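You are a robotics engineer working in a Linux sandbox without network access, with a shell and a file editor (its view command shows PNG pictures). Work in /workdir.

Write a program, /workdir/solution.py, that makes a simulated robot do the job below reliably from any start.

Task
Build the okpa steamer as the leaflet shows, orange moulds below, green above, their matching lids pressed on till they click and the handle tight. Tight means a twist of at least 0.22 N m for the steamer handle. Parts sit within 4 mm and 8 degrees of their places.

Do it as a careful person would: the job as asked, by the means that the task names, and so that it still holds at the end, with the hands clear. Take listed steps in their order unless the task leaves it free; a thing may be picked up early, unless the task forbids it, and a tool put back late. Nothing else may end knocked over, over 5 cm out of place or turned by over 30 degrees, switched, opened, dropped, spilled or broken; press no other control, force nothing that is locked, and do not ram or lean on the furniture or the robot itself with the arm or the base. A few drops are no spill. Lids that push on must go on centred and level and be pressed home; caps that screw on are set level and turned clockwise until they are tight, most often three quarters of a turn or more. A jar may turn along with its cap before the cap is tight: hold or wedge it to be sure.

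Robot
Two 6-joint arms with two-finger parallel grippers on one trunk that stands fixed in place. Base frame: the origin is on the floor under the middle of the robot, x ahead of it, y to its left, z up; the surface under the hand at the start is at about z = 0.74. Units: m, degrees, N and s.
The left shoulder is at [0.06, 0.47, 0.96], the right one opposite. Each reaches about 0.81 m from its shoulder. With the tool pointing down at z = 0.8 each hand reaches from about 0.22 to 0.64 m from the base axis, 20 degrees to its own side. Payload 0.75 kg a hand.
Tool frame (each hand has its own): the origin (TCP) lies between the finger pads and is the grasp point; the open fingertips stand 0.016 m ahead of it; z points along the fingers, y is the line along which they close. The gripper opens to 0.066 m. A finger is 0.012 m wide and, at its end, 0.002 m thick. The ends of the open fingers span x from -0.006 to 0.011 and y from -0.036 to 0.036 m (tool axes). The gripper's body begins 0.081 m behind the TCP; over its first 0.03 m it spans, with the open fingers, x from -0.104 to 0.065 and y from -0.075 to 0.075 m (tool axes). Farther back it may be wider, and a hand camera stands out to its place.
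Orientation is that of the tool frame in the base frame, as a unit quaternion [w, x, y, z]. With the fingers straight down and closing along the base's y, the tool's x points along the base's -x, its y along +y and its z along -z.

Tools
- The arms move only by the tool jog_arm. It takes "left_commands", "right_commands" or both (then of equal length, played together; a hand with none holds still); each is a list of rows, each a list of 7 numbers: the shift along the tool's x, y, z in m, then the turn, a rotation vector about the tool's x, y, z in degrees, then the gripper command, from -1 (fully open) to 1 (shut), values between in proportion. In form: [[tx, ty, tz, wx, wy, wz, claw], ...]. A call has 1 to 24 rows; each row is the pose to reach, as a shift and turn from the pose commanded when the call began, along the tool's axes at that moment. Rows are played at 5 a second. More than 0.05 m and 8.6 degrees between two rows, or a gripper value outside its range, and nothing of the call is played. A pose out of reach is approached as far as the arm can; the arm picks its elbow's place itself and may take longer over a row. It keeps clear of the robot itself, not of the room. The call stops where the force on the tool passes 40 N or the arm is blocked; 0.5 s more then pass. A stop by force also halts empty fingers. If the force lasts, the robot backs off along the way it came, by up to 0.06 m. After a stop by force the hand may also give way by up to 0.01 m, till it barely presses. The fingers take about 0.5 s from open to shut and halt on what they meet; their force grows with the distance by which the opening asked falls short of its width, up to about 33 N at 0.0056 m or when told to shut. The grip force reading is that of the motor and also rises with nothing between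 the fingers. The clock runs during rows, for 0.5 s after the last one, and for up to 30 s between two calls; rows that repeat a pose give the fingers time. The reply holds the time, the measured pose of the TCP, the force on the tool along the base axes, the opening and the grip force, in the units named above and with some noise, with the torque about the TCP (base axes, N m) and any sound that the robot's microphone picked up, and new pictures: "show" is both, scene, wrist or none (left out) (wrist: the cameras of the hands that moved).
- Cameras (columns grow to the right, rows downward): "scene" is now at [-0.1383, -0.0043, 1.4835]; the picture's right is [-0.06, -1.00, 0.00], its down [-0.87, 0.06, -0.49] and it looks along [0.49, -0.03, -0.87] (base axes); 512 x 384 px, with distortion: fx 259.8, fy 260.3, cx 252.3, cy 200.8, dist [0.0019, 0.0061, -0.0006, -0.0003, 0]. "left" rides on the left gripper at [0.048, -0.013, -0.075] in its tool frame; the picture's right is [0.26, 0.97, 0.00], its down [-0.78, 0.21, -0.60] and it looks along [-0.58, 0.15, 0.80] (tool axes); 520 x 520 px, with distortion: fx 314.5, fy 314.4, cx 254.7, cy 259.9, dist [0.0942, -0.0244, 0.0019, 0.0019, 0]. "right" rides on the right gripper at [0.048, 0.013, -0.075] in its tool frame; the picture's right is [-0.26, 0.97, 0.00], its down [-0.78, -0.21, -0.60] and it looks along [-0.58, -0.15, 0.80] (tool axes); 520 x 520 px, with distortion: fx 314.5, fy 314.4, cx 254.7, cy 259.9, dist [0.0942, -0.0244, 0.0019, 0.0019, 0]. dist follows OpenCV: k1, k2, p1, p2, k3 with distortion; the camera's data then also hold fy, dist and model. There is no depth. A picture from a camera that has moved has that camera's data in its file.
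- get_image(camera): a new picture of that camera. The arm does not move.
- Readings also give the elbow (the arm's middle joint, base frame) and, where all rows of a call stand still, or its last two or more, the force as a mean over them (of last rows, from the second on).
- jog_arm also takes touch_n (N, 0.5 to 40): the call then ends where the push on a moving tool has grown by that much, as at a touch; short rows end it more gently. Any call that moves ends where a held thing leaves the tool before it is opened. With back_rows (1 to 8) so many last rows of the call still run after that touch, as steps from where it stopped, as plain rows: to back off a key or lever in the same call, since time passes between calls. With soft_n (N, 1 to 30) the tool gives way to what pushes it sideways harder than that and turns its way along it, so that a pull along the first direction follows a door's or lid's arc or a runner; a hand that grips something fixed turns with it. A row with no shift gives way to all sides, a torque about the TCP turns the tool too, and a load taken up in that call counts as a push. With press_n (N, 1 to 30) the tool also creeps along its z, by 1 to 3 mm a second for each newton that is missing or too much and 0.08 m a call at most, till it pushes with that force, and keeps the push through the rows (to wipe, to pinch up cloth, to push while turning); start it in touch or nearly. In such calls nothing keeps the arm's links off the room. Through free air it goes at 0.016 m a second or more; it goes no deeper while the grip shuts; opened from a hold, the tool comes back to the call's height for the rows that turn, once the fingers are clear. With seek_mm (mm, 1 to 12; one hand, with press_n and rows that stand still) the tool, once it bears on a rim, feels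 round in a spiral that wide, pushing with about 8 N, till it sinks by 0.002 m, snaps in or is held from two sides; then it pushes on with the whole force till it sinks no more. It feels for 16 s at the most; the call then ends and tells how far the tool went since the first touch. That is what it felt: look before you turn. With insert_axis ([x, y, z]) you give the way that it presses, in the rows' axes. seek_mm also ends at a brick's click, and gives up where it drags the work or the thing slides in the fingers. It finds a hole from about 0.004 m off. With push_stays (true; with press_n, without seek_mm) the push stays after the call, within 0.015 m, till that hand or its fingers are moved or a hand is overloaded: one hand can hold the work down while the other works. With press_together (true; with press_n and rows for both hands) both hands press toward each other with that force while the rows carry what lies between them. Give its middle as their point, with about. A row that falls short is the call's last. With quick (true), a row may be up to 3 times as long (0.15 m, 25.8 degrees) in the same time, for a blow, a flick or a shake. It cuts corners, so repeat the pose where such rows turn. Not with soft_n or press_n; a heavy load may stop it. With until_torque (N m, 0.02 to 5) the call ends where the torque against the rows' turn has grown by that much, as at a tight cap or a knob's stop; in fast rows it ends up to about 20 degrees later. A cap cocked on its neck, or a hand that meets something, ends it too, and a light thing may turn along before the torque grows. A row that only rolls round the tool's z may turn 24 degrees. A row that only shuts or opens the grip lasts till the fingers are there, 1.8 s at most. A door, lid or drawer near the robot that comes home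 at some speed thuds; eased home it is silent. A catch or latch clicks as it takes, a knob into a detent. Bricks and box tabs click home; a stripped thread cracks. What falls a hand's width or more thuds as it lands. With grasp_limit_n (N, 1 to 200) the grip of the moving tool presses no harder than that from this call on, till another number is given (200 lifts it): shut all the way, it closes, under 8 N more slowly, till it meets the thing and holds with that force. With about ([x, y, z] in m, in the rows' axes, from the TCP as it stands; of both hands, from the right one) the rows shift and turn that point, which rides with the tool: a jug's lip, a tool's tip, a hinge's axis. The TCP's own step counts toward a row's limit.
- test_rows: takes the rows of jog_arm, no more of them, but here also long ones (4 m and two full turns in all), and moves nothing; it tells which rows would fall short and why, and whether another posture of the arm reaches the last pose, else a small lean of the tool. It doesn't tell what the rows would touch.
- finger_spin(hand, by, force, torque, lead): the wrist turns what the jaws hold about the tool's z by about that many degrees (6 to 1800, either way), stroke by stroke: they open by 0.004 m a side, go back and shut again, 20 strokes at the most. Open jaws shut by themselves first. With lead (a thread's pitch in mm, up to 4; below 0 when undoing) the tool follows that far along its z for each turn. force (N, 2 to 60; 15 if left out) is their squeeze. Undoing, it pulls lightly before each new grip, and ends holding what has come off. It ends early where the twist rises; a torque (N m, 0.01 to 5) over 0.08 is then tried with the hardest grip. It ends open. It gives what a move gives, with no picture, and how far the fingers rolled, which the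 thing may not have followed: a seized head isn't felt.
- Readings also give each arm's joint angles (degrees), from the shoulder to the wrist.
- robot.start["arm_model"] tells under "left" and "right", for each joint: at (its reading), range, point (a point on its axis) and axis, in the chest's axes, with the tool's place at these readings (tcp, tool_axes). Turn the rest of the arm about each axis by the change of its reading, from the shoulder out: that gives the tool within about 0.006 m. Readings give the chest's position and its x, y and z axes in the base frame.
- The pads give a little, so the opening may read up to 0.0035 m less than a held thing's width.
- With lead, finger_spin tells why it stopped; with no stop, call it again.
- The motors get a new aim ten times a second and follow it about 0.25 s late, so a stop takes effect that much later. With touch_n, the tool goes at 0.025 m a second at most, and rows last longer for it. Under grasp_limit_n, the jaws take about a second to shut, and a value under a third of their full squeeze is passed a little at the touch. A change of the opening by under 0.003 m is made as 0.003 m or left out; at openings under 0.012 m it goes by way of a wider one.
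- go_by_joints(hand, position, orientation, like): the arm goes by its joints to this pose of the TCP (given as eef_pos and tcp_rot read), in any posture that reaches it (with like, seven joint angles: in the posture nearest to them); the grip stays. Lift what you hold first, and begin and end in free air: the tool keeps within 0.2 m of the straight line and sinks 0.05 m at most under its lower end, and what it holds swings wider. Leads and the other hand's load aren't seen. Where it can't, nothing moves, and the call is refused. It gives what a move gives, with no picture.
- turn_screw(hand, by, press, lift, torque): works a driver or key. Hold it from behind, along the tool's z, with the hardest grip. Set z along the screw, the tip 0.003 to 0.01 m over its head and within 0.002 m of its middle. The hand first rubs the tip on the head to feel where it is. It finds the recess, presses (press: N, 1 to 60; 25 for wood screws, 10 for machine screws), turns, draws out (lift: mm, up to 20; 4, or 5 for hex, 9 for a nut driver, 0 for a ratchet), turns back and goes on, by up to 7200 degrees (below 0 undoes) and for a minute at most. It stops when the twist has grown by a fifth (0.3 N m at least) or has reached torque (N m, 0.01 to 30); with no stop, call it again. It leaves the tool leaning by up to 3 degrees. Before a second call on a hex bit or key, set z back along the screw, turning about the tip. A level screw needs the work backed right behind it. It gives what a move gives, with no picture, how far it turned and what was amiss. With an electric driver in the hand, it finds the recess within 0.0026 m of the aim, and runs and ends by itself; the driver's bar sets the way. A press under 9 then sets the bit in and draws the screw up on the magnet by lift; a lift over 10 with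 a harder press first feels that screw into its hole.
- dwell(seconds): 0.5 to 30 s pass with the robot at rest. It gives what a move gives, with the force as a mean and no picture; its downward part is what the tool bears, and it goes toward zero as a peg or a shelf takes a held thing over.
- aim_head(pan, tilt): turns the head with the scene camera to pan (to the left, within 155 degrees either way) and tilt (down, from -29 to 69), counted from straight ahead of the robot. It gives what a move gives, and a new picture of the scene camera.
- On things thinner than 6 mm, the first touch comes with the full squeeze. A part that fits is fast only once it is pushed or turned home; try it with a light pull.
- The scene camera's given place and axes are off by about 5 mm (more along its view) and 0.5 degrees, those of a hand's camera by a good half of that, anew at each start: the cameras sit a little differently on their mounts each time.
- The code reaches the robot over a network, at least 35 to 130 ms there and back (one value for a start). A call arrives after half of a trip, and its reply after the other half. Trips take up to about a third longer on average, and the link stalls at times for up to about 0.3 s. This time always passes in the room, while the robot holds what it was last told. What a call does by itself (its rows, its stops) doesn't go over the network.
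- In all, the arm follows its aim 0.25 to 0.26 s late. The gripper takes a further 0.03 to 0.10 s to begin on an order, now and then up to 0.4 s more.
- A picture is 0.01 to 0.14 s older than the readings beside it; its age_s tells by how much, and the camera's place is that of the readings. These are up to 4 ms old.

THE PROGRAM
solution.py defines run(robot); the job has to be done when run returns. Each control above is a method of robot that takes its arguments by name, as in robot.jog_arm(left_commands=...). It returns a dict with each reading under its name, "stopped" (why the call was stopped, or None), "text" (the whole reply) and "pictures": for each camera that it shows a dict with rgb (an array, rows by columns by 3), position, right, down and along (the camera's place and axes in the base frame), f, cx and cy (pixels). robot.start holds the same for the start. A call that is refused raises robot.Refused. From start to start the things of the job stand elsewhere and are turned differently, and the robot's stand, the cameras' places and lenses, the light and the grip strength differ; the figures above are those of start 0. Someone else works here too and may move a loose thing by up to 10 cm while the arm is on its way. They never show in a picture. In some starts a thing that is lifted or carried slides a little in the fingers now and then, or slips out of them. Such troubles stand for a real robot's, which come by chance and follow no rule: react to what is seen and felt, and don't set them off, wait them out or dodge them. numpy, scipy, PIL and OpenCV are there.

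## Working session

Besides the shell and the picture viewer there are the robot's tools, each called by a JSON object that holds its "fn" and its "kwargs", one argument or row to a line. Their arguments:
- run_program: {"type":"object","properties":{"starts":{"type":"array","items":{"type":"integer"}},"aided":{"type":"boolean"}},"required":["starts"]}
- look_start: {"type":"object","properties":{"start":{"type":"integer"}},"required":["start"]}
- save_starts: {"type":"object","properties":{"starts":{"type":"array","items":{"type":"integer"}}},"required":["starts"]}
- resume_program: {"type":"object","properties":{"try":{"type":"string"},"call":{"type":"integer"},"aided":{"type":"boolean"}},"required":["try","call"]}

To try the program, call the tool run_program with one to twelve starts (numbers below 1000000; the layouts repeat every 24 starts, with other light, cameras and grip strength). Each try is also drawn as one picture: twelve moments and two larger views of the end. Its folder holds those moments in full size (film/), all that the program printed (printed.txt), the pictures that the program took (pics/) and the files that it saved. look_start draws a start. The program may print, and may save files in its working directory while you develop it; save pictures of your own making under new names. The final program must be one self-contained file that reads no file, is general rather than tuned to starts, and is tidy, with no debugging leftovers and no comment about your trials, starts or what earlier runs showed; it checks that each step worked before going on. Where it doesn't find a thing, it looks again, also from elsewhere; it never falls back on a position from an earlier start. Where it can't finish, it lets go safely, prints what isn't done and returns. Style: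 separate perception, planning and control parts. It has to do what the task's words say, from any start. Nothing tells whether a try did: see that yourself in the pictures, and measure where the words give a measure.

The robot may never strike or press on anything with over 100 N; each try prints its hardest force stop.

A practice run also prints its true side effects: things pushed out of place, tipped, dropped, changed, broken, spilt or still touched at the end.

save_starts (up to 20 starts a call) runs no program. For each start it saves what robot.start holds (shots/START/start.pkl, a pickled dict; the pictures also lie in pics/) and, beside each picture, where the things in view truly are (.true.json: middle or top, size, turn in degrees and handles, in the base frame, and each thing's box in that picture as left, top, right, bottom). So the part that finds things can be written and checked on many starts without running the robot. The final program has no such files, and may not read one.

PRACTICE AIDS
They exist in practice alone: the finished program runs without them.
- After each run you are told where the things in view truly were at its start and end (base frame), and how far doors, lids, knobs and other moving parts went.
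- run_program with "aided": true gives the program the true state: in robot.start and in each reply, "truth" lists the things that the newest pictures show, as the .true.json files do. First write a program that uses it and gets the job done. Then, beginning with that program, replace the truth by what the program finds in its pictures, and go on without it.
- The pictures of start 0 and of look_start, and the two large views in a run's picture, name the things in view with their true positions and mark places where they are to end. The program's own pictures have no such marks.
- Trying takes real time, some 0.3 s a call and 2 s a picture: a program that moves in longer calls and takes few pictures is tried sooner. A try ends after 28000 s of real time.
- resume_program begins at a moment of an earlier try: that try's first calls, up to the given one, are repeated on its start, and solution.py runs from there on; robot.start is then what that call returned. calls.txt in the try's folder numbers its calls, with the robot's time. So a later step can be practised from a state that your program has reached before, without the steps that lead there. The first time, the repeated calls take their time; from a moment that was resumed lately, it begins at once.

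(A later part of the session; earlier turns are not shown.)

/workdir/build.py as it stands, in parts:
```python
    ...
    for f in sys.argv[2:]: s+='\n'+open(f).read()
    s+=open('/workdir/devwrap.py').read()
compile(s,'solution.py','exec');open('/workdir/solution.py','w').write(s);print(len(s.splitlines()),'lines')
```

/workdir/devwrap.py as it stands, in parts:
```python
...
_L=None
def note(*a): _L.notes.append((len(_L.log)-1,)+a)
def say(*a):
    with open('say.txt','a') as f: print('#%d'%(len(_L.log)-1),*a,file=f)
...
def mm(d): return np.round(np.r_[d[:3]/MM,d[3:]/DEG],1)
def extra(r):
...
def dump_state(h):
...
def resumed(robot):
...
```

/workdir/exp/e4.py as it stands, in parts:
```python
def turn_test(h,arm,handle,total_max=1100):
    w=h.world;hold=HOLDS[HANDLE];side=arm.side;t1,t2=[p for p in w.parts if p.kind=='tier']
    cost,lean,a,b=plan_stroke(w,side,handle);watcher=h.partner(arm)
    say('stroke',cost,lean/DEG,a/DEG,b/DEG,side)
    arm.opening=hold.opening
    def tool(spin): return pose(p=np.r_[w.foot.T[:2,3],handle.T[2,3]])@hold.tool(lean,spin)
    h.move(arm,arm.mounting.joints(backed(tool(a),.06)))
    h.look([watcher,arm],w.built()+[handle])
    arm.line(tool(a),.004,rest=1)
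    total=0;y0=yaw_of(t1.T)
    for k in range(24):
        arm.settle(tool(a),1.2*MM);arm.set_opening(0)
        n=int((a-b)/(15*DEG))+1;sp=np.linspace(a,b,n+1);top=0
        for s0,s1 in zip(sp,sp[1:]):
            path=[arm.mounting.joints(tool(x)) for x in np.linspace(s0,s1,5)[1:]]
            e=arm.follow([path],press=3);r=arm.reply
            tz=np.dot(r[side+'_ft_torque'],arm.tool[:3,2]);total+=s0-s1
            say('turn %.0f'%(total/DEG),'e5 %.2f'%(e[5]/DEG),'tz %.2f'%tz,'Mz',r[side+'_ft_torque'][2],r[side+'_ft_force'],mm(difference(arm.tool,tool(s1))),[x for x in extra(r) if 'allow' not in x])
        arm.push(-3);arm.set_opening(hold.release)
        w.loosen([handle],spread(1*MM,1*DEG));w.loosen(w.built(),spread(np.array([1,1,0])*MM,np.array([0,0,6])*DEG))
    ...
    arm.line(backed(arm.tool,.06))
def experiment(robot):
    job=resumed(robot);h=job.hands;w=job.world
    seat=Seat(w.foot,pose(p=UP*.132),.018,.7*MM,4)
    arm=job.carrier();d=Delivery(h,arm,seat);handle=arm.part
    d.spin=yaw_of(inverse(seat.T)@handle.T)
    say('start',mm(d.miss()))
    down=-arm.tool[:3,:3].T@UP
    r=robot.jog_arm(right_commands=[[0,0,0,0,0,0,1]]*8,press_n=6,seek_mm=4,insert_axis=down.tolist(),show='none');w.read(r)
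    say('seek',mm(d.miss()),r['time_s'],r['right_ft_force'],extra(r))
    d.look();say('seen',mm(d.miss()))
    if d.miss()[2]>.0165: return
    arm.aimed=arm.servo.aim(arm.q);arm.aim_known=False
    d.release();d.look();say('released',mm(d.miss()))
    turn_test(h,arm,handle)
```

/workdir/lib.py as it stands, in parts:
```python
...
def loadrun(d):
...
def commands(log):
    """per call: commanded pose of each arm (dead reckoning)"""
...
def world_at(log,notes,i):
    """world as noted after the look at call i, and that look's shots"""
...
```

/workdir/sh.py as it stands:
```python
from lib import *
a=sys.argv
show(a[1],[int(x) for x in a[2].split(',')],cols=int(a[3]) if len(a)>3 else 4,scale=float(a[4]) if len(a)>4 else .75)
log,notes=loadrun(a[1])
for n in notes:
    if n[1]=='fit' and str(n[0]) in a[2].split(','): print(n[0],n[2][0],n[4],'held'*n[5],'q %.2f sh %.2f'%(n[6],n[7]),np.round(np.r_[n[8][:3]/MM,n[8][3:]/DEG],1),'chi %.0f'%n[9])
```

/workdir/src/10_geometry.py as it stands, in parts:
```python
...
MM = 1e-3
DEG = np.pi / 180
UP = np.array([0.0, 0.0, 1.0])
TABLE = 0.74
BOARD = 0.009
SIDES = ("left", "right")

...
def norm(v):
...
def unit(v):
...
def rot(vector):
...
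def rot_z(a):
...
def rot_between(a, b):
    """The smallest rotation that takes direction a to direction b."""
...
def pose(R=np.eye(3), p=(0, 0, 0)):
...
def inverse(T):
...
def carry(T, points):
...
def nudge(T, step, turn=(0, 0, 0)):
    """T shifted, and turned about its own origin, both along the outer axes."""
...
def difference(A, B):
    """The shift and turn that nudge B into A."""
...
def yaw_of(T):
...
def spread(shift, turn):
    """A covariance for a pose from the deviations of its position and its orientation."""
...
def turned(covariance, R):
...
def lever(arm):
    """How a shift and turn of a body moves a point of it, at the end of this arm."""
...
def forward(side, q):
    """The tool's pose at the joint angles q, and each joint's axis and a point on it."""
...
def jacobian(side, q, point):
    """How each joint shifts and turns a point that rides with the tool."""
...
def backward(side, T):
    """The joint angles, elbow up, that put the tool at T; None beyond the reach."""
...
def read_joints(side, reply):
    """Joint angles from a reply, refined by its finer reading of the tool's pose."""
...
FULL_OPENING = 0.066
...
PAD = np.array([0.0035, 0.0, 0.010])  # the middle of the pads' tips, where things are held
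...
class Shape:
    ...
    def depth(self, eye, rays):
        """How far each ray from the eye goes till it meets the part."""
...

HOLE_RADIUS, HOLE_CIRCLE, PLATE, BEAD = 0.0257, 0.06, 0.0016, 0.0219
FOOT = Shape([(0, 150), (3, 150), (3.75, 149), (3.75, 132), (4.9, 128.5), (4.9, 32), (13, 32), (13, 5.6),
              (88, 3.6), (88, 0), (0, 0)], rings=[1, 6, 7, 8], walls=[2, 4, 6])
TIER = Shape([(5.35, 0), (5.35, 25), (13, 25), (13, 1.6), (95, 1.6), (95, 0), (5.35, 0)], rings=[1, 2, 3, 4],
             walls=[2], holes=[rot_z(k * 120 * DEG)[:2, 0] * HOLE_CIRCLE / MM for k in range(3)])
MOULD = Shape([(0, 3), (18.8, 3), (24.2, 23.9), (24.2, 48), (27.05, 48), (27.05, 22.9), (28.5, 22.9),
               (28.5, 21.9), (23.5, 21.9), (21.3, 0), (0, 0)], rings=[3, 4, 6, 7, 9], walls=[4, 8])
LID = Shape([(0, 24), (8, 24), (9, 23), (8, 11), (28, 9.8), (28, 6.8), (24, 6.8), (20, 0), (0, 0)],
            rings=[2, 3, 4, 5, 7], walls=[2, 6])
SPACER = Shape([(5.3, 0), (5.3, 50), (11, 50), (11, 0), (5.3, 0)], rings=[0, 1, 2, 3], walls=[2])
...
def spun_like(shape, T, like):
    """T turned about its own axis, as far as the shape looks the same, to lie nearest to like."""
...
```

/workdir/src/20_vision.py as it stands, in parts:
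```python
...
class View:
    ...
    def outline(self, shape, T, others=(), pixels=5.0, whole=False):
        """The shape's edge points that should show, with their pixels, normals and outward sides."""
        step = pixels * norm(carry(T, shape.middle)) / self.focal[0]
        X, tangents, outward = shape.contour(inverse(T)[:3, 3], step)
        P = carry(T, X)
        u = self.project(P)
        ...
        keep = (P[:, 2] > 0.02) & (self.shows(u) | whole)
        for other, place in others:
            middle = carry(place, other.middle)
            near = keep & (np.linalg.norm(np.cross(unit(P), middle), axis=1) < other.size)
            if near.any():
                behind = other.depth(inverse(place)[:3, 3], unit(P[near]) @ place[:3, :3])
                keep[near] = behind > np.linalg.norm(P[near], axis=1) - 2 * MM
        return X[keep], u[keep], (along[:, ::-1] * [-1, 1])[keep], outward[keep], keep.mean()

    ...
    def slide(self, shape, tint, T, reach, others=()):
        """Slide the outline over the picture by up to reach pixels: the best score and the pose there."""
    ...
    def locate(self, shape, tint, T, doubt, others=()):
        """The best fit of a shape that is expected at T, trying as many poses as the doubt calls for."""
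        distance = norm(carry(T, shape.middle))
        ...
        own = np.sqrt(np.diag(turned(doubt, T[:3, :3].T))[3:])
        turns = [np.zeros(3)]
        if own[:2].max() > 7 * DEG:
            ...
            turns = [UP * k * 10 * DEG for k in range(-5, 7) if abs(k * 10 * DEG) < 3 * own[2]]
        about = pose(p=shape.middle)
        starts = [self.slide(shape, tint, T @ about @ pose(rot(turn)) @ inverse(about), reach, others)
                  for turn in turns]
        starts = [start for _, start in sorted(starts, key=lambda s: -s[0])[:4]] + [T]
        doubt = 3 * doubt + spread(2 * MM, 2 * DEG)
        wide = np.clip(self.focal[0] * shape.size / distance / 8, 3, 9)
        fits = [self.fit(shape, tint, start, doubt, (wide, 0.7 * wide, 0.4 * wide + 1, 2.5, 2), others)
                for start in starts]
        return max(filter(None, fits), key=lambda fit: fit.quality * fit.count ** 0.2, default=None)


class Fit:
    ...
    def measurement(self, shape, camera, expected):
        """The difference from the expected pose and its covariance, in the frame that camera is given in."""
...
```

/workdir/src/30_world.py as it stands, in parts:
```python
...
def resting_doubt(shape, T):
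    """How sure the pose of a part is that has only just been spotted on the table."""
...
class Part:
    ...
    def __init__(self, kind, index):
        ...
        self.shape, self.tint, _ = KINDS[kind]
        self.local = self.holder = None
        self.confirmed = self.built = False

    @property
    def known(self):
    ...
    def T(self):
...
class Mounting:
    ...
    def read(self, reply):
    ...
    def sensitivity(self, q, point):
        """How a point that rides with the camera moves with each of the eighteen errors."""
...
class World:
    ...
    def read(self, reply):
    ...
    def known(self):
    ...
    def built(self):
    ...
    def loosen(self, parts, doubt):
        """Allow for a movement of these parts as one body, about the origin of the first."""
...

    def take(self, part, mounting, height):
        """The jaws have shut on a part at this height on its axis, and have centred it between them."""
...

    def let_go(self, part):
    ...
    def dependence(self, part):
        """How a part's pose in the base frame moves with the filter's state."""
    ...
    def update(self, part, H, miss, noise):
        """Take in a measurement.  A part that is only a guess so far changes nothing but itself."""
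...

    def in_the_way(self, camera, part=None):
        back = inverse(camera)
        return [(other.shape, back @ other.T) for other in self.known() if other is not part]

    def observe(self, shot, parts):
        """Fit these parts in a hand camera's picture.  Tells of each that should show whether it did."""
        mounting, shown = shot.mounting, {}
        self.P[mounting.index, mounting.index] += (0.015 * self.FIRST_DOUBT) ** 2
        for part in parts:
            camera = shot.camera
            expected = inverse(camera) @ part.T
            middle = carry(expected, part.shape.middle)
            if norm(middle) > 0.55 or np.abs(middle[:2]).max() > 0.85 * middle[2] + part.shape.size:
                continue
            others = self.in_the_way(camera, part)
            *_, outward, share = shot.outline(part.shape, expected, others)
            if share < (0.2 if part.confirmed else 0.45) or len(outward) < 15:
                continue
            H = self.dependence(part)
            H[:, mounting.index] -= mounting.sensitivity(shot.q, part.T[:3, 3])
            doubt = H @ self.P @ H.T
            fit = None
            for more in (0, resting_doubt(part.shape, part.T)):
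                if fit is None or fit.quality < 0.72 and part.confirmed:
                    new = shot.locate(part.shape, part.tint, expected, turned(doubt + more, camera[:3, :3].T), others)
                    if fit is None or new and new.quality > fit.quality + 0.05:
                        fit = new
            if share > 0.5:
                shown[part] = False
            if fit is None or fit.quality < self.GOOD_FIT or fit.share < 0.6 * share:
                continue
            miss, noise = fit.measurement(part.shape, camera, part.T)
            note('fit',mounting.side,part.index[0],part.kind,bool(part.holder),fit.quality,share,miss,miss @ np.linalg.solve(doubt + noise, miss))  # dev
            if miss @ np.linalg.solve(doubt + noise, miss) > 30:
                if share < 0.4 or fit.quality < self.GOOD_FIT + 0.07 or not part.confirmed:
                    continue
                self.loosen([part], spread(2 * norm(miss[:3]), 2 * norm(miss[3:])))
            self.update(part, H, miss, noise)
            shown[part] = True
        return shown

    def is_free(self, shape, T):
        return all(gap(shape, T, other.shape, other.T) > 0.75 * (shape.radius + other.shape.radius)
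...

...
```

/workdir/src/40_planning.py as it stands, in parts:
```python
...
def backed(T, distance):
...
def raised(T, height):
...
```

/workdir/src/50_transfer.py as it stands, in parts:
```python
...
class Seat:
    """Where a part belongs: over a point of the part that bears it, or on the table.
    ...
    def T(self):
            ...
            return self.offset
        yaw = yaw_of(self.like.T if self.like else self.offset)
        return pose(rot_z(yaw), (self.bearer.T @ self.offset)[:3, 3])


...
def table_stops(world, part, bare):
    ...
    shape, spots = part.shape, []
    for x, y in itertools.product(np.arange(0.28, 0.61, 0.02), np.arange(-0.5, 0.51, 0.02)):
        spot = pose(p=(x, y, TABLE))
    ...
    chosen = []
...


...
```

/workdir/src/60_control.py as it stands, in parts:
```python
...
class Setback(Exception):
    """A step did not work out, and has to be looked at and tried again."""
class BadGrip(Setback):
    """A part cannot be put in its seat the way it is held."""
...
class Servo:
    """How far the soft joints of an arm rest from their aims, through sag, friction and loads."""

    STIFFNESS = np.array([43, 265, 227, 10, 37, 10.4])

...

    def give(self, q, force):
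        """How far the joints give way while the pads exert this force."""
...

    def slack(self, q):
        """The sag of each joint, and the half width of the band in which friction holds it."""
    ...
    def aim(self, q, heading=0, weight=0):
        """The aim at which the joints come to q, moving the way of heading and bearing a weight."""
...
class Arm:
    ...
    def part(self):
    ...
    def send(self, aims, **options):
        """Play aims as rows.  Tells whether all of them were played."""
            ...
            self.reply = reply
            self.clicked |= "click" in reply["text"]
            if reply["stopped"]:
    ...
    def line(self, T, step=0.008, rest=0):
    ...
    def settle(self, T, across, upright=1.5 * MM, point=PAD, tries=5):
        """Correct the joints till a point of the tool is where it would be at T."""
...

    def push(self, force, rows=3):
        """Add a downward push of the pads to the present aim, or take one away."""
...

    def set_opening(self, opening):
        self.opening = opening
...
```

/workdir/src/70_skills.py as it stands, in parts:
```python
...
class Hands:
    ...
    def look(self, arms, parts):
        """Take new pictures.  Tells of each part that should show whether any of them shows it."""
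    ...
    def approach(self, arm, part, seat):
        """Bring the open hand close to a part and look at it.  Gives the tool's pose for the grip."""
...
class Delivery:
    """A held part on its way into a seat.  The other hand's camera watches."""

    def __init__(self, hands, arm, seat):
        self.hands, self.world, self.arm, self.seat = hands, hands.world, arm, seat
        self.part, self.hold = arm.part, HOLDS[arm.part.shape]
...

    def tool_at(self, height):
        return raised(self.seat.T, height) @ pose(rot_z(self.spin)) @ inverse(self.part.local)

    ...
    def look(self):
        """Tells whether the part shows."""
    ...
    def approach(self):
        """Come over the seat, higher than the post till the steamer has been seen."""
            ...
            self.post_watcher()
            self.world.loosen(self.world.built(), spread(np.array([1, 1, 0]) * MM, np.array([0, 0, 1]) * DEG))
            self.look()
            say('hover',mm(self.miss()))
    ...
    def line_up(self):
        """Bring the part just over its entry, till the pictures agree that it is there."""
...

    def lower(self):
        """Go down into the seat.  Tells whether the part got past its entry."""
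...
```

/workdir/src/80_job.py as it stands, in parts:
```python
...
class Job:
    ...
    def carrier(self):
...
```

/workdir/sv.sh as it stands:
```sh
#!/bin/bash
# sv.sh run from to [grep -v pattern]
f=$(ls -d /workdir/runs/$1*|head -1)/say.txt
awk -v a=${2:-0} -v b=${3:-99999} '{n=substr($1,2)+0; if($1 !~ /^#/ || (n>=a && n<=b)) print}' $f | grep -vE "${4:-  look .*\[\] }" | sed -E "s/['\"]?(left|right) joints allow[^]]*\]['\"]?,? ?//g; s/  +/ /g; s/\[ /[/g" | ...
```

View /workdir/tmp/a.png

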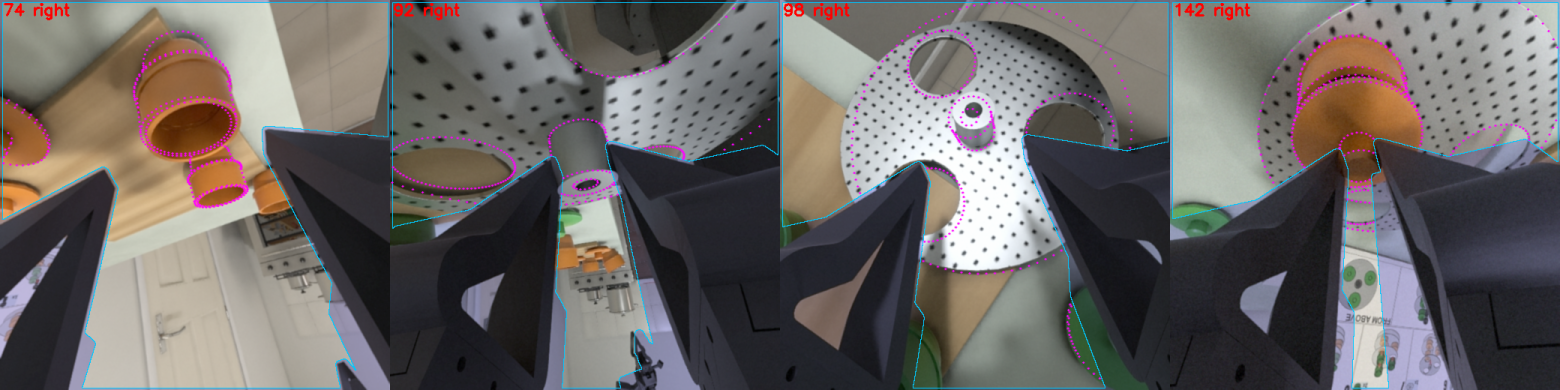

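```bash
cd /workdir && python - <<'E'
s=open('src/20_vision.py').read()
s=s.replace('''        for other, place in others:
            middle = carry(place, other.middle)
            near = keep & (np.linalg.norm(np.cross(unit(P), middle), axis=1) < other.size)
            if near.any():
                behind = other.depth(inverse(place)[:3, 3], unit(P[near]) @ place[:3, :3])
                keep[near] = behind > np.linalg.norm(P[near], axis=1) - 2 * MM
''','''        for other, place, alike in others:
            middle = carry(place, other.middle)
            near = keep & (np.linalg.norm(np.cross(unit(P), middle), axis=1) < other.size)
            if near.any():
                behind = other.depth(inverse(place)[:3, 3], unit(P[near]) @ place[:3, :3])
                keep[near] = behind > np.linalg.norm(P[near], axis=1) - 2 * MM
                outward[near] *= ~(alike & np.isfinite(behind))
''')
s=s.replace('''        """The shape's edge points that should show, with their pixels, normals and outward sides."""''',
'''        """The shape's edge points that should show, with their pixels, normals and outward sides.

        Each of the others is a shape, its pose, and whether it has the same tint.
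        """''')
s=s.replace('''        """The best fit of a shape that is expected at T, trying as many poses as the doubt calls for."""''',
'''        """Fits of a shape that is expected at T, from as many poses as the doubt calls for."""''')
s=s.replace('''        fits = [self.fit(shape, tint, start, doubt, (wide, 0.7 * wide, 0.4 * wide + 1, 2.5, 2), others)
                for start in starts]
        return max(filter(None, fits), key=lambda fit: fit.quality * fit.count ** 0.2, default=None)
''','''        fits = [self.fit(shape, tint, start, doubt, (wide, 0.7 * wide, 0.4 * wide + 1, 2.5, 2), others)
                for start in starts]
        return list(filter(None, fits + [self.fit(shape, tint, T, doubt / 3, (3, 2.5, 2), others)]))
''')
open('src/20_vision.py','w').write(s)

s=open('src/30_world.py').read()
a=s.index('    def in_the_way');b=s.index('    def is_free')
s=s[:a]+'''    def in_the_way(self, camera, part=None):
        back = inverse(camera)
        return [(other.shape, back @ other.T, bool(part and part.tint and part.tint == other.tint))
                for other in self.known() if other is not part]

    def observe(self, shot, parts):
        """Fit these parts in a hand camera's picture.  Tells of each that should show whether it did."""
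        index = shot.mounting.index
        self.P[index, index] += (0.015 * self.FIRST_DOUBT) ** 2
        shown = {part: self.observe_part(shot, part) for part in parts}
        return {part: seen for part, seen in shown.items() if seen is not None}

    def observe_part(self, shot, part):
        """Only a clear fit from close by may show a loose part far from where it is expected."""
        camera, shape = shot.camera, part.shape
        expected = inverse(camera) @ part.T
        middle = carry(expected, shape.middle)
        if norm(middle) > 0.55 or np.abs(middle[:2]).max() > 0.85 * middle[2] + shape.size:
            return None
        others = self.in_the_way(camera, part)
        *_, outward, share = shot.outline(shape, expected, others)
        if share < (0.2 if part.confirmed else 0.45) or len(outward) < 15:
            return None
        H = self.dependence(part)
        H[:, shot.mounting.index] -= shot.mounting.sensitivity(shot.q, part.T[:3, 3])
        doubt = H @ self.P @ H.T
        may_jump = part.confirmed and not part.built and norm(middle) < 0.26 and share > 0.4
        options = [(0, None, None, 0, 0)]
        for more in (0, resting_doubt(shape, part.T) + spread(0, 4 * DEG))[:1 + may_jump]:
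            if max(option[0] for option in options) < 0.72:
                for fit in shot.locate(shape, part.tint, expected, turned(doubt + more, camera[:3, :3].T), others):
                    miss, noise = fit.measurement(shape, camera, part.T)
                    surprise = miss @ np.linalg.solve(doubt + noise, miss)
                    needed = self.GOOD_FIT + (surprise > 30) * (0.1 if may_jump else 1)
                    note('cand',part.kind,fit.quality,fit.share,share,miss,surprise)
                    if fit.quality > needed and fit.share > 0.6 * share:
                        merit = fit.quality * min(fit.share / share, 1) ** 0.2 - 0.003 * min(surprise, 30)
                        options.append((merit, miss, noise, surprise, fit.quality))
        _, miss, noise, surprise, quality = max(options, key=lambda option: option[0])
        if miss is None:
            return False if share > 0.5 else None
        note('fit',shot.mounting.side,part.index[0],part.kind,bool(part.holder),quality,share,miss,surprise)
        if surprise > 30:
            self.loosen([part], spread(2 * norm(miss[:3]), 2 * norm(miss[3:])))
        self.update(part, H, miss, noise)
        return True

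'''+s[b:]
open('src/30_world.py','w').write(s)
s=open('devwrap.py').read()
s=s.replace("def note(*a): _L.notes.append((len(_L.log)-1,)+a)","def note(*a):\n    if a[0]!='cand': _L.notes.append((len(_L.log)-1,)+a)")
open('devwrap.py','w').write(s)
E
cat > t15.py <<'E'
"""t15.py run call kind : candidates for a kind at a look"""
import lib
from lib import *
def pr(*a):
    if a[0]=='cand': print('   cand q %.2f sh %.2f/%.2f'%a[2:5],np.round(np.r_[a[5][:3]/MM,a[5][3:]/DEG],1),'chi %.0f'%a[6])
    if a[0]=='fit': print(' -> %s q %.2f'%(a[1],a[5]),np.round(np.r_[a[7][:3]/MM,a[7][3:]/DEG],1),'chi %.0f'%a[8])
lib.note=pr
for spec in sys.argv[1:]:
    run,i,kind=spec.split(':');i=int(i);log,notes=loadrun(run);w,shots,parts=world_at(log,notes,i)
    print(spec)
    for sh in shots:
        for p in parts:
            if p.kind==kind: print(' ',sh.mounting.side,w.observe(sh,[p]).values())
E
python t15.py "012_start144:74:orange mould" "012_start150:142:orange lid" "012_start147:126:orange lid" 012_start161:92:tier 012_start161:98:tier
```

```text
012_start144:74:orange mould
   cand q 0.71 sh 0.95/0.95 [ 0.3  1.  -0.3 -0.1 -0.5  0. ] chi 0
   cand q 0.71 sh 0.95/0.95 [ 0.3  1.  -0.3 -0.1 -0.5  0. ] chi 0
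   cand q 0.71 sh 0.95/0.95 [ 0.2  1.  -0.3 -0.1 -0.5  0. ] chi 0
   cand q 0.70 sh 0.95/0.95 [-0.4 -0.7  0.4 -0.1 -0.4  0. ] chi 0
   cand q 0.25 sh 1.00/0.95 [ -2.7  -7.3   6.8 -16.8   5.6   0. ] chi 84
   cand q 0.38 sh 0.95/0.95 [ 1.7  7.7 -2.5 12.9 -2.7 -0. ] chi 33
   cand q 0.32 sh 0.94/0.95 [ 0.3 -3.7  0.9  6.5 -8.9 -0. ] chi 29
   cand q 0.70 sh 0.95/0.95 [-0.4 -0.7  0.4 -0.1 -0.4  0. ] chi 0
   cand q 0.71 sh 0.95/0.95 [-0.3 -0.3  0.2 -0.  -0.4  0. ] chi 0
 -> right q 0.71 [ 0.3  1.  -0.3 -0.1 -0.5  0. ] chi 0
  right dict_values([True])
   cand q 0.81 sh 1.00/1.00 [ 2.2  0.7  3.4  0.2 -5.1 -0. ] chi 11
   cand q 0.81 sh 1.00/1.00 [ 2.2  0.7  3.3  0.2 -5.1 -0. ] chi 11
   cand q 0.31 sh 1.00/1.00 [ 1.3  1.8  0.7  1.3 -1.8 -0.1] chi 3
 -> right q 0.81 [ 2.2  0.7  3.4  0.2 -5.1 -0. ] chi 11
  right dict_values([True])
012_start150:142:orange lid
   cand q 0.82 sh 0.66/0.67 [-0.1 -0.   0.  -0.2  0.1  0. ] chi 0
   cand q 0.82 sh 0.66/0.67 [-0.1 -0.   0.  -0.2  0.1  0. ] chi 0
   cand q 0.83 sh 0.67/0.67 [-0.1 -0.   0.  -0.2  0.1  0. ] chi 0
 -> right q 0.83 [-0.1 -0.   0.  -0.2  0.1  0. ] chi 0
  right dict_values([True])
   cand q 0.73 sh 0.71/0.71 [ 2.  -2.5 -2.  -0.6 -0.8  0. ] chi 1
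   cand q 0.73 sh 0.70/0.71 [ 2.2 -2.8 -2.1 -0.8 -0.6  0. ] chi 1
   cand q 0.73 sh 0.71/0.71 [ 2.  -2.5 -1.9 -0.6 -0.6  0. ] chi 1
 -> left q 0.73 [ 2.  -2.5 -1.9 -0.6 -0.6  0. ] chi 1
  left dict_values([True])
012_start147:126:orange lid
   cand q 0.89 sh 0.65/0.65 [-0.1  0.  -0.1 -0.1 -0.  -0. ] chi 0
   cand q 0.89 sh 0.65/0.65 [-0.1  0.  -0.1 -0.1 -0.  -0. ] chi 0
   cand q 0.89 sh 0.66/0.65 [-0.1  0.  -0.1 -0.1  0.   0. ] chi 0
 -> right q 0.89 [-0.1  0.  -0.1 -0.1 -0.  -0. ] chi 0
  right dict_values([True])
   cand q 0.71 sh 0.70/0.70 [ 3.1 -3.5 -1.8 -2.  -1.4 -0. ] chi 3
   cand q 0.71 sh 0.70/0.70 [ 3.1 -3.5 -1.8 -2.  -1.4 -0. ] chi 3
   cand q 0.69 sh 0.70/0.70 [ 2.9 -3.4 -1.7 -1.9 -1.4 -0. ] chi 3
 -> left q 0.71 [ 3.1 -3.5 -1.8 -2.  -1.4 -0. ] chi 3
  left dict_values([True])
012_start161:92:tier
   cand q 0.55 sh 0.54/0.54 [ 0.1 -0.6  0.6 -1.  -1.3  0.1] chi 1
   cand q 0.55 sh 0.54/0.54 [ 0.1 -0.6  0.6 -1.  -1.3  0.1] chi 1
   cand q 0.57 sh 0.53/0.54 [ 0.4 -1.   0.6 -0.9 -0.8 -0.1] chi 1
   cand q 0.56 sh 0.54/0.54 [ 0.1 -0.5  0.6 -1.  -1.6 -0. ] chi 1
   cand q 0.37 sh 0.60/0.54 [ 5.3 -3.5 -0.6 -1.6 -1.1  8.1] chi 31
   cand q 0.30 sh 0.61/0.54 [ 9.5 -4.1 -3.3 -3.8 -2.6 16.1] chi 111
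   cand q 0.33 sh 0.48/0.54 [ 16.7 -11.5  -2.9  -5.4  -7.  -26.3] chi 329
   cand q 0.56 sh 0.54/0.54 [ 0.1 -0.5  0.6 -1.  -1.6 -0. ] chi 1
   cand q 0.57 sh 0.53/0.54 [ 0.4 -1.   0.6 -0.9 -0.8 -0.1] chi 1
 -> right q 0.57 [ 0.4 -1.   0.6 -0.9 -0.8 -0.1] chi 1
  right dict_values([True])
012_start161:98:tier
   cand q 0.39 sh 0.77/0.79 [-3.4 -0.1  1.1 -0.1 -0.6  0.2] chi 5
   cand q 0.38 sh 0.78/0.79 [-0.8  0.3  1.5  0.3 -3.2 -1.6] chi 4
   cand q 0.33 sh 0.78/0.79 [-0.5  0.3 -0.1  0.  -0.1 -0.8] chi 0
   cand q 0.39 sh 0.77/0.79 [-3.5 -0.1  1.1 -0.1 -0.7  0.1] chi 5
   cand q 0.39 sh 0.80/0.79 [ 5.2 -4.8 -0.9 -1.9  0.1 -8.5] chi 35
   cand q 0.32 sh 0.82/0.79 [  5.1  -6.1   0.8   0.3   0.  -18. ] chi 99
   cand q 0.31 sh 0.82/0.79 [ 1.7 -6.8  0.4 -1.8 -1.3  9.7] chi 39
   cand q 0.37 sh 0.78/0.79 [-0.9  0.2  1.6  0.4 -3.5 -1.5] chi 4
   cand q 0.33 sh 0.78/0.79 [-0.5  0.3 -0.   0.1 -0.  -0.8] chi 0
  right dict_values([False])
```

```bash
cd /workdir && python - <<'E'
s=open('src/20_vision.py').read()
a=s.index('        turns = [np.zeros(3)]');b=s.index('        about = pose(p=shape.middle)')
s=s[:a]+'''        turns = [np.zeros(3)] + [rot_z(k * 60 * DEG)[0] * tilt for tilt in (6 * DEG, 17 * DEG) for k in range(6)
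                                 if own[:2].max() > 0.4 * tilt]
        if len(shape.holes):
            turns += [UP * k * 10 * DEG for k in range(-5, 7) if 0 < abs(k * 10 * DEG) < 2.5 * own[2]]
'''+s[b:]
s=s.replace("key=lambda s: -s[0])[:4]] + [T]","key=lambda s: -s[0])[:5]] + [T]")
open('src/20_vision.py','w').write(s)

s=open('src/30_world.py').read()
s=s.replace('''        self.local = self.holder = None
        self.confirmed = self.built = False
''','''        self.local = self.holder = self.bearer = None
        self.confirmed = self.built = False
''')
s=s.replace('''    def take(self, part''','''    def unsettle(self):
        """Allow for what a touch does to the steamer: it shifts, its tiers rock and its moulds slide."""
        leeway = {FOOT: spread(np.array([1, 1, 0]) * MM, np.array([0, 0, 1]) * DEG),
                  TIER: spread(0.15 * MM, np.array([0.7, 0.7, 1.2]) * DEG), MOULD: spread(0.5 * MM, 0.4 * DEG)}
        for part in self.built():
            if part.shape in leeway:
                self.loosen(self.with_load(part), leeway[part.shape])

    def with_load(self, part):
        return [part] + [above for other in self.built() if other.bearer is part for above in self.with_load(other)]

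    def build_in(self, part, bearer, T, play):
        """A part has gone into its seat at T, which ties it to its bearer."""
        H = self.dependence(part) - lever(T[:3, 3] - bearer.T[:3, 3]) @ self.dependence(bearer)
        noise = spread(np.array([play, play, MM]), np.array([1.5, 1.5, 60]) * DEG)
        self.update(part, H, difference(spun_like(part.shape, T, part.T), part.T), noise)
        part.built, part.bearer = True, bearer

    def take(self, part''')
open('src/30_world.py','w').write(s)

s=open('src/50_transfer.py').read()
s=s.replace('''    for x, y in itertools.product(np.arange(0.28, 0.61, 0.02), np.arange(-0.5, 0.51, 0.02)):''',
'''    for x, y in itertools.product(np.arange(TABLE_EDGE + shape.size, 0.61, 0.02), np.arange(-0.5, 0.51, 0.02)):''')
s=s.replace('''        yaw = yaw_of(self.like.T if self.like else self.offset)
        return pose(rot_z(yaw), (self.bearer.T @ self.offset)[:3, 3])''','''        R = rot_between(UP, self.bearer.T[:3, 2]) @ rot_z(yaw_of(self.like.T if self.like else self.offset))
        return pose(R, (self.bearer.T @ self.offset)[:3, 3])''')
s+='''

def tier_seat(foot, yaw=0.0, like=None):
    height = COLLAR + (TIER.height + SPACER.height) * (like is not None)
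    return Seat(foot, pose(rot_z(yaw), UP * height), FOOT.height - height, 0.8 * MM, 2, like)


def spacer_seat(foot):
    height = COLLAR + TIER.height
    return Seat(foot, pose(p=UP * height), FOOT.height - height, 0.8 * MM, 2)


def handle_seat(foot):
    height = COLLAR + 2 * TIER.height + SPACER.height
    return Seat(foot, pose(p=UP * height), FOOT.height - height, 0.5 * MM, 4)


def lid_seat(mould):
    return Seat(mould, pose(p=UP * (MOULD.height - PLUG)), PLUG, 1.2 * MM, 31)
'''
open('src/50_transfer.py','w').write(s)

s=open('src/10_geometry.py').read()
s=s.replace("HOLE_RADIUS, HOLE_CIRCLE, PLATE, BEAD = 0.0257, 0.06, 0.0016, 0.0219\n","HOLE_RADIUS, HOLE_CIRCLE, PLATE = 0.0257, 0.06, 0.0016\nCOLLAR, BEAD, PLUG = 0.034, 0.0219, 0.0068  # the heights at which the foot bears, and a mould and a lid rest\n")
s=s.replace("BOARD = 0.009\n","TABLE_EDGE = 0.255\nBOARD = 0.009\n")
open('src/10_geometry.py','w').write(s)

s=open('src/60_control.py').read()
s=s.replace('"click" in reply["text"]','any(sound in reply["text"] for sound in ("click", "snap"))')
a=s.index('    def push(self');b=s.index('    def set_opening')
s=s[:a]+'''    def push(self, force):
        """Add a downward push of the pads to the present aim."""
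        change = self.servo.give(self.q, -UP * force)
        if not self.send([self.aimed + change * share for share in (0.4, 0.7, 1)]):
            raise Setback("the arm was stopped")

    def relax(self):
        """Stay in place without pushing."""
        self.heading, self.trim = np.zeros(6), np.zeros(6)
        self.send(list(np.linspace(self.aimed, self.servo.aim(self.q), 4)[1:]))

'''+s[b:]
open('src/60_control.py','w').write(s)

s=open('src/70_skills.py').read()
s=s.replace("        return shown\n\n    def scene","        note('state',dump_state(self))\n        return shown\n\n    def scene")
s=s.replace('''    def tool_at(self, height):
        return raised(self.seat.T, height) @''','''    def tool_at(self, height, aside=(0, 0)):
        return nudge(self.seat.T, np.r_[aside, height]) @''')
s=s.replace("            self.world.loosen(self.world.built(), spread(np.array([1, 1, 0]) * MM, np.array([0, 0, 1]) * DEG))\n            self.look()","            self.look()")
a=s.index('    def lower(self)')
s=s[:a]+'''    def dip(self, aside):
        """Go a little way past the entry.  Tells whether the part went in."""
        self.arm.line(self.tool_at(self.seat.entry - 0.002, aside), 0.002)
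        a=mm(self.miss())  # dev
        self.arm.push(3)
        say('dip',np.round(np.array(aside)/MM,1),a[:3],mm(self.miss())[:3])
        return self.miss()[2] < self.seat.entry - 0.0035

    def feel_in(self):
        """Try the spots round the expected one, always the likeliest, till the part goes in."""
        spots = np.array(list(itertools.product(np.arange(-12, 13) * 0.8 * self.seat.play, repeat=2)))

        def near(spot):
            return np.exp(-(np.linalg.norm(spots - spot, axis=-1) / (2.2 * self.seat.play)) ** 2)

        chance, aside = np.exp(-0.5 * (spots ** 2).sum(axis=1) / (3 * self.seat.play) ** 2), np.zeros(2)
        for _ in range(self.DIPS):
            if self.dip(aside):
                return True
            chance *= 1 - 0.7 * near(self.miss()[:2])
            aside = spots[(near(spots[:, None]) @ chance).argmax()]
            self.arm.line(self.tool_at(self.seat.entry + 0.006, aside), 0.004)
            self.arm.settle(self.tool_at(self.seat.entry + 0.003, aside), 2 * self.seat.play, 2 * MM,
                            self.part.local[:3, 3], tries=2)
        return False

    def enter(self):
        self.approach()
        for _ in range(3):
            self.line_up()
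            if self.seat.entry < 0.013 or self.feel_in():
                return
        raise BadGrip(f"the {self.part.kind} does not go into its seat")

    def lower(self):
        self.arm.line(self.tool_at(0), 0.005 if self.seat.entry > 0.013 else 0.002, rest=1)
        say('down',mm(self.miss()))

    def press(self):
        """Push the part home; a lid till it clicks."""
        pushed, self.arm.clicked = 0, False
        while pushed < self.seat.push and not self.arm.clicked:
            step = min(self.seat.push - pushed, 8 if pushed < 16 else 3)
            self.arm.push(step)
            pushed += step
            say('pushed',pushed,mm(self.miss()),self.arm.reply[self.arm.side+'_ft_force'],self.arm.mounting.width,extra(self.arm.reply))
        self.arm.relax()
        if self.part.shape is LID and self.seat.bearer and not self.arm.clicked:
            raise Setback(f"the {self.part.kind} does not click")

    def release(self):
        self.arm.set_opening(self.hold.release)
        self.world.let_go(self.part)
        self.world.loosen([self.part], spread(1.5 * MM, 2 * DEG))
        self.world.unsettle()
        self.arm.line(backed(self.arm.tool, 0.06))
        self.arm.opening = FULL_OPENING

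    def seated(self):
        miss = self.miss()
        return norm(miss[:2]) < 4 * MM and abs(miss[2]) < 3.5 * MM and norm(miss[3:5]) < 6 * DEG

    def carry_out(self):
        self.enter()
        self.lower()
        self.press()
        self.release()
        shown = self.look()
        say('released',mm(self.miss()),shown)
        if self.seat.bearer:
            if not (self.arm.clicked or self.seated()):
                raise Setback(f"the {self.part.kind} does not sit right")
            self.world.build_in(self.part, self.seat.bearer, self.seat.T, 0.6 * self.seat.play)
            self.seat.part = self.part
'''
s=s.replace('''    """A held part on its way into a seat.  The other hand's camera watches."""
''','''    """A held part on its way into a seat.  The other hand's camera watches."""

    DIPS = 10
''')
open('src/70_skills.py','w').write(s)
E
python - <<'E'
s=open('/workdir/exp/e4.py').read()
a=s.index('def experiment')
s=s[:a].replace("arm.push(-3)","arm.relax()")+'''def experiment(robot):
    job=resumed(robot);h=job.hands;w=job.world
    seat=handle_seat(w.foot)
    arm=job.carrier();d=Delivery(h,arm,seat);handle=arm.part
    d.spin=yaw_of(inverse(seat.T)@handle.T)
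    say('start',mm(d.miss()))
    for k in range(6):
        d.line_up()
        ok=d.feel_in();say('feel',ok)
        if ok:
            for j in range(2):
                arm.push(3);say('push',mm(d.miss()),extra(arm.reply))
            if k>=3: break
        arm.line(d.tool_at(seat.entry+.008),.004);say('up',mm(d.miss()))
    if not ok: return
    d.look();say('seen',mm(d.miss()))
    arm.relax();d.release();d.look();say('released',mm(d.miss()))
    turn_test(h,arm,handle)
'''
open('/workdir/exp/e4.py','w').write(s)
E
python t15.py 012_start161:98:tier | tail -2; python build.py dev exp/state.py exp/e4.py
```

```text
   cand q 0.33 sh 0.78/0.79 [-0.5  0.3 -0.   0.1 -0.  -0.8] chi 0
  right dict_values([False])
1920 lines
```

{"fn": "resume_program", "kwargs": {
  "try": "012_start144",
  "call": 210,
  "aided": true
}}

```text
start 144: the program ran to its end; ended at 622 s after 56 calls; force stops 0; side effects: steamer handle is still touched; picture: runs/014_start144/film.png
truly, at the start (base frame, m): steamer foot middle [0.456, -0.049, 0.815], turned -93.0 degrees; steamer tier middle [0.504, 0.328, 0.761], turned -169.0 degrees; orange mould middle [0.285, 0.379, 0.773], turned -35.0 degrees; orange mould middle [0.318, 0.26, 0.773], turned -177.0 degrees; orange mould middle [0.285, 0.151, 0.773], turned 104.0 degrees; steamer tier middle [0.49, -0.473, 0.761], turned -4.0 degrees; green mould middle [0.336, -0.443, 0.773], turned -91.0 degrees; green mould middle [0.279, -0.354, 0.773], turned 153.0 degrees; green mould middle [0.474, -0.206, 0.773], turned -160.0 degrees; spacer tube middle [0.596, 0.038, 0.765], turned 160.0 degrees; orange lid middle [0.59, 0.137, 0.761], turned -173.0 degrees; orange lid middle [0.484, 0.145, 0.761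], turned -92.0 degrees; orange lid middle [0.398, 0.104, 0.758], turned -21.0 degrees; green lid middle [0.293, -0.122, 0.752], turned -126.0 degrees; green lid middle [0.288, 0.02, 0.752], turned 66.0 degrees; green lid middle [0.661, -0.206, 0.752], turned -21.0 degrees
truly, at the end (base frame, m): steamer foot middle [0.461, -0.058, 0.825], turned -89.0 degrees; steamer tier middle [0.462, -0.059, 0.796], turned 49.0 degrees; orange mould middle [0.285, 0.379, 0.773], turned -35.0 degrees; orange mould middle [0.318, 0.26, 0.773], turned -177.0 degrees; orange mould middle [0.452, -0.118, 0.791], turned 65.0 degrees; steamer tier middle [0.46, -0.056, 0.871], turned 49.0 degrees; green mould middle [0.336, -0.443, 0.773], turned -91.0 degrees; green mould middle [0.279, -0.354, 0.773], turned 153.0 degrees; green mould middle [0.474, -0.206, 0.773], turned -160.0 degrees; spacer tube middle [0.461, -0.058, 0.834], turned 155.0 degrees; orange lid middle [0.59, 0.137, 0.761], turned -173.0 degrees; orange lid middle [0.484, 0.145, 0.761], turned -92.0 degrees; orange lid middle [0.451, -0.117, 0.821], turned -23.0 degrees; green lid middle [0.293, -0.122, 0.752], turned -126.0 degrees; green lid middle [0.288, 0.02, 0.752], turned 66.0 degrees; green lid middle [0.661, -0.206, 0.752], turned -21.0 degrees
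EXC SteamerMoved()
calls 57 real 194 cpu 7
```

```bash
cd /workdir && W=150 ./sv.sh 014 0 999 | head -120
```

```text
#0 start [0. -0.6 20.6 -0. 0. -0. ]
#6 entry [0.1 -0.2 21. 0. -0. 0. ] [0. 0.3 21.4 -0.1 0.1 -0. ]
#8 dip [0. 0.] [1.1 0.5 15.5] [1.2 0.4 15.3]
#12 dip [-0.4 0. ] [-0.2 -0.2 15.2] [-3.2 0.5 6.3]
#12 feel True
#13 push [-4.1 1.3 6.2 1.1 2.1 0. ] []
#14 push [-8. 2.3 6.1 2.9 3.8 0. ] []
#15 up [-5.3 -0.8 14. -0.9 0.9 -0. ]
#21 entry [-0.2 0.3 20.1 -0.1 0.1 -0. ] [3.3 0.4 20.5 -2.1 -2.5 -0. ]
#27 entry [1.1 0.5 22. 0.3 -0.1 0. ] [1.6 0.9 21.3 0.4 -0.1 0. ]
#33 entry [-0.6 0.2 19.1 -0.1 0.2 0. ] [-0.2 0.7 18.9 -0.2 0.1 -0. ]
#39 entry [-0.2 -1.1 20. -0. -0.2 -0. ] [0. -0.8 20.2 0.1 -0.1 -0. ]
#41 dip [0. 0.] [0.4 0.7 14.8] [-1.6 -0.2 7.6]
#41 feel True
#42 push [-4.9 2.2 5.4 1.2 2.4 0. ] []
#43 push [-8.1 3.9 5.2 2.8 3.8 0.1] []
#44 up [-5.1 -1.6 13.8 0.3 2.1 0. ]
#50 look ['l', 'r'] [('tier', 0), ('tier', 0)] 4
#50 entry [-4. -0.3 14. 0.2 1.3 0. ] [-3.9 1. 13.9 0.1 1.1 0. ]
#56 look ['l', 'r'] [('tier', 0), ('tier', 0)] 3
#56 Traceback (most recent call last):
 File "solution.py", line 1900, in run
 try: _main(_L)
 ~~~~~^^^^
 File "solution.py", line 1860, in experiment
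 d.line_up()
 ~~~~~~~~~^^
 File "solution.py", line 1658, in line_up
 self.look()
 ~~~~~~~~~^^
 File "solution.py", line 1624, in look
 raise SteamerMoved
<run_path>.SteamerMoved
```

```bash
cd /workdir && cat > t16.py <<'E'
from lib import *
def rows(run,C0=None):
    log,notes=loadrun(run)
    if C0 is not None:
        C=[{'left':None,'right':C0}]
        for n,k,r in log[1:]:
            c=C[-1]['right']
            if 'right_commands' in k: row=np.array(k['right_commands'][-1]);c=c@pose(rot(row[3:6]*DEG),row[:3])
            C.append({'left':None,'right':c})
    else: C=commands(log)
    out=[]
    for i,(n,k,r) in enumerate(log):
        for s in SIDES:
            if n=='jog_arm' and s+'_commands' in k and C[i][s] is not None:
                q=read_joints(s,r);c=backward(s,C[i][s]);T=forward(s,q)[0]
                tau=jacobian(s,q,T[:3,3]).T@np.r_[r[s+'_ft_force'],r[s+'_ft_torque']]
                out.append((i,s,q,c,c+Servo(s).slack(q)[0]-q,-tau,r[s+'_ft_force']))
    return out,C
A,C=rows('012_start144')
B,_=rows('014',C[210]['right'])
for a,b in zip(B[9:16],B[10:17]): print(b[0],'dc',(b[3]-a[3])/DEG,'dq',(b[2]-a[2])/DEG,'e',b[4]/DEG,'tau',b[5],b[6])
print(B[12][2]/DEG)
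al=A+B+rows('012_start149')[0]+rows('012_start150')[0]+rows('012_start147')[0]
E_=np.array([a[4] for a in al]);T_=np.array([a[5] for a in al])
for j in range(6):
    big=abs(E_[:,j])>[.6,1.3,.9,.6,.6,.7][j]*DEG
    print(j,big.sum(),'K',(E_[big,j]@T_[big,j])/(E_[big,j]@E_[big,j]),'corr',np.corrcoef(E_[big,j],T_[big,j])[0,1],' all K',(E_[:,j]@T_[:,j])/(E_[:,j]@E_[:,j]),np.corrcoef(E_[:,j],T_[:,j])[0,1],'rms',E_[:,j].std()/DEG,T_[:,j].std())
E
python t16.py
```

```text
11 dc [-0.3   1.14  0.33 -0.01 -0.38  0.12] dq [-0.02  0.25  0.07 -0.03 -0.24 -0.01] e [-0.3   0.67  0.67  0.15 -0.38 -0.17] tau [-0.65  1.73  1.06  0.4  -0.01  0.04] [-0.5, 1.4, 3.3]
12 dc [ 0.    0.36  0.22  3.   -0.18  0.  ] dq [-0.13  0.31  0.23  1.43 -0.61 -0.07] e [-0.17  0.73  0.65  1.72  0.04 -0.09] tau [-1.65  3.91  3.84  1.85  1.57  0.21] [4.6, 9.6, 7.1]
13 dc [ 0.    0.36  0.22  2.95 -0.18  0.  ] dq [-0.21 -0.19 -0.29  1.08 -0.15 -0.2 ] e [0.04 1.27 1.16 3.58 0.01 0.11] tau [0.14 6.46 4.12 2.87 0.15 0.26] [3.4, 3.4, 12.0]
14 dc [-0.    0.36  0.22  2.92 -0.17  0.  ] dq [-0.27 -0.82  0.21  2.26 -0.41 -0.03] e [0.31 2.45 1.18 4.24 0.27 0.14] tau [1.2  9.01 5.58 3.89 0.09 0.38] [5.6, 2.9, 16.8]
15 dc [ 0.53 -1.67 -2.53 -8.86  1.47 -1.65] dq [ 0.89  0.8  -0.46 -3.95  1.9  -0.99] e [-0.05 -0.01 -0.89 -0.65 -0.18 -0.5 ] tau [ 1.53 -1.44 -2.5  -1.1  -1.82 -0.02] [-4.4, -8.9, -2.3]
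16 dc [-0.56 -1.45  0.83 -0.06 -0.55  1.2 ] dq [-0.33 -0.61  0.11 -0.65 -0.88  0.51] e [-0.28 -0.85 -0.17 -0.06  0.16  0.17] tau [-1.33 -1.53  0.56 -0.22  1.77  0.07] [3.6, 7.2, -2.9]
17 dc [ 0.27  1.74 -0.56  0.17  0.37 -0.38] dq [-0.01  0.01  0.06 -0.08 -0.03  0.19] e [ 0.01  0.88 -0.78  0.19  0.55 -0.4 ] tau [0.16 0.5  0.39 0.23 0.17 0.09] [1.0, 0.5, 1.0]
[ 65.1   45.85  59.62 -57.45  79.97 -75.48]
0 28 K 48.881724358837054 corr 0.8241499238674047  all K 56.61654804348488 0.4168572474061506 rms 0.2710185171978778 0.6411106382658036
1 224 K 214.04417281140303 corr 0.9591459493203972  all K 163.48727984586847 0.8415972472626653 rms 1.1258634056377816 4.086925896825104
2 272 K 202.52469350369836 corr 0.9264510971503902  all K 201.01308286433064 0.8550618478979384 rms 0.7879753214903235 3.256274008256148
3 136 K 40.86726031446568 corr 0.8582531792680438  all K 33.66463667197505 0.6925390630964061 rms 0.45545389300218075 0.38685934562180485
4 161 K 82.44966346383197 corr 0.6387417737502248  all K 59.58086078204647 0.29639763696928434 rms 0.46005443163968573 1.6905812250016483
5 97 K 1.0376716480829358 corr 0.2826566476186275  all K 4.186479616293126 0.3905138989837198 rms 0.38370361690251753 0.07189342899756056
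```

```bash
cd /workdir && cat >> t16.py <<'E'
print()
for run,a,b in(('012_start144',127,136),('012_start147',127,134),('012_start149',110,119),('012_start150',143,150),('012_start149',176,185)):
    R={r[0]:r for r in rows(run)[0]}
    s=R[a][1];q=R[a][2];J=jacobian(s,q,carry(forward(s,q)[0],PAD))
    ii=list(range(a+2,b+1));F=np.array([R[i][6][2] for i in ii]);Ee=np.array([R[i][4] for i in ii]);Tt=np.array([R[i][5] for i in ii])
    x=np.array(ii)-np.mean(ii);sl=lambda Y:x@Y/(x@x)
    print(run,'dF %.1f'%sl(F),'lever',-J[2],'de',sl(Ee)/DEG,'dtau',sl(Tt),'K',np.round(sl(Tt)/sl(Ee)))
E
python t16.py | tail -5
```

```text
012_start144 dF 3.4 lever [-0.    0.53  0.31 -0.    0.06  0.  ] de [-0.02  0.39  0.35 -0.07  0.18 -0.02] dtau [-0.06  1.96  1.52 -0.03  0.43  0.  ] K [159. 291. 248.  22. 134.  -2.]
012_start147 dF 2.8 lever [-0.    0.66  0.38 -0.    0.09 -0.  ] de [-0.08  0.48  0.54 -0.03  0.17 -0.05] dtau [-0.19  1.83  1.05 -0.04  0.24 -0.01] K [141. 218. 112.  99.  82.   8.]
012_start149 dF 2.5 lever [ 0.    0.56  0.32 -0.01  0.05  0.  ] de [-0.03  0.43  0.32 -0.    0.22 -0.02] dtau [-0.01  1.63  1.29 -0.02  0.42  0.01] K [ 20. 215. 228. 245. 109. -38.]
012_start150 dF 2.6 lever [-0.    0.55  0.32 -0.01  0.05 -0.  ] de [-0.04  0.42  0.28 -0.03  0.25 -0.03] dtau [-0.01  1.71  1.54 -0.01  0.53 -0.  ] K [ 10. 233. 318.  33. 120.   6.]
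012_start149 dF 2.0 lever [0.   0.56 0.31 0.01 0.02 0.  ] de [-0.02  0.24  0.11  0.04 -0.04 -0.02] dtau [ 0.09  1.07  0.48  0.04 -0.06  0.  ] K [-231.  250.  242.   63.   79.   -4.]
```

```bash
cd /workdir && sed -i 's/STIFFNESS = np.array(\[43, 265, 227, 10, 37, 10.4\])/STIFFNESS = np.array([100, 240, 230, 52, 120, 10.0])/' src/60_control.py && sed -i 's/if k>=3: break/break/' exp/e4.py
python build.py dev exp/state.py exp/e4.py
```

```text
1920 lines
```

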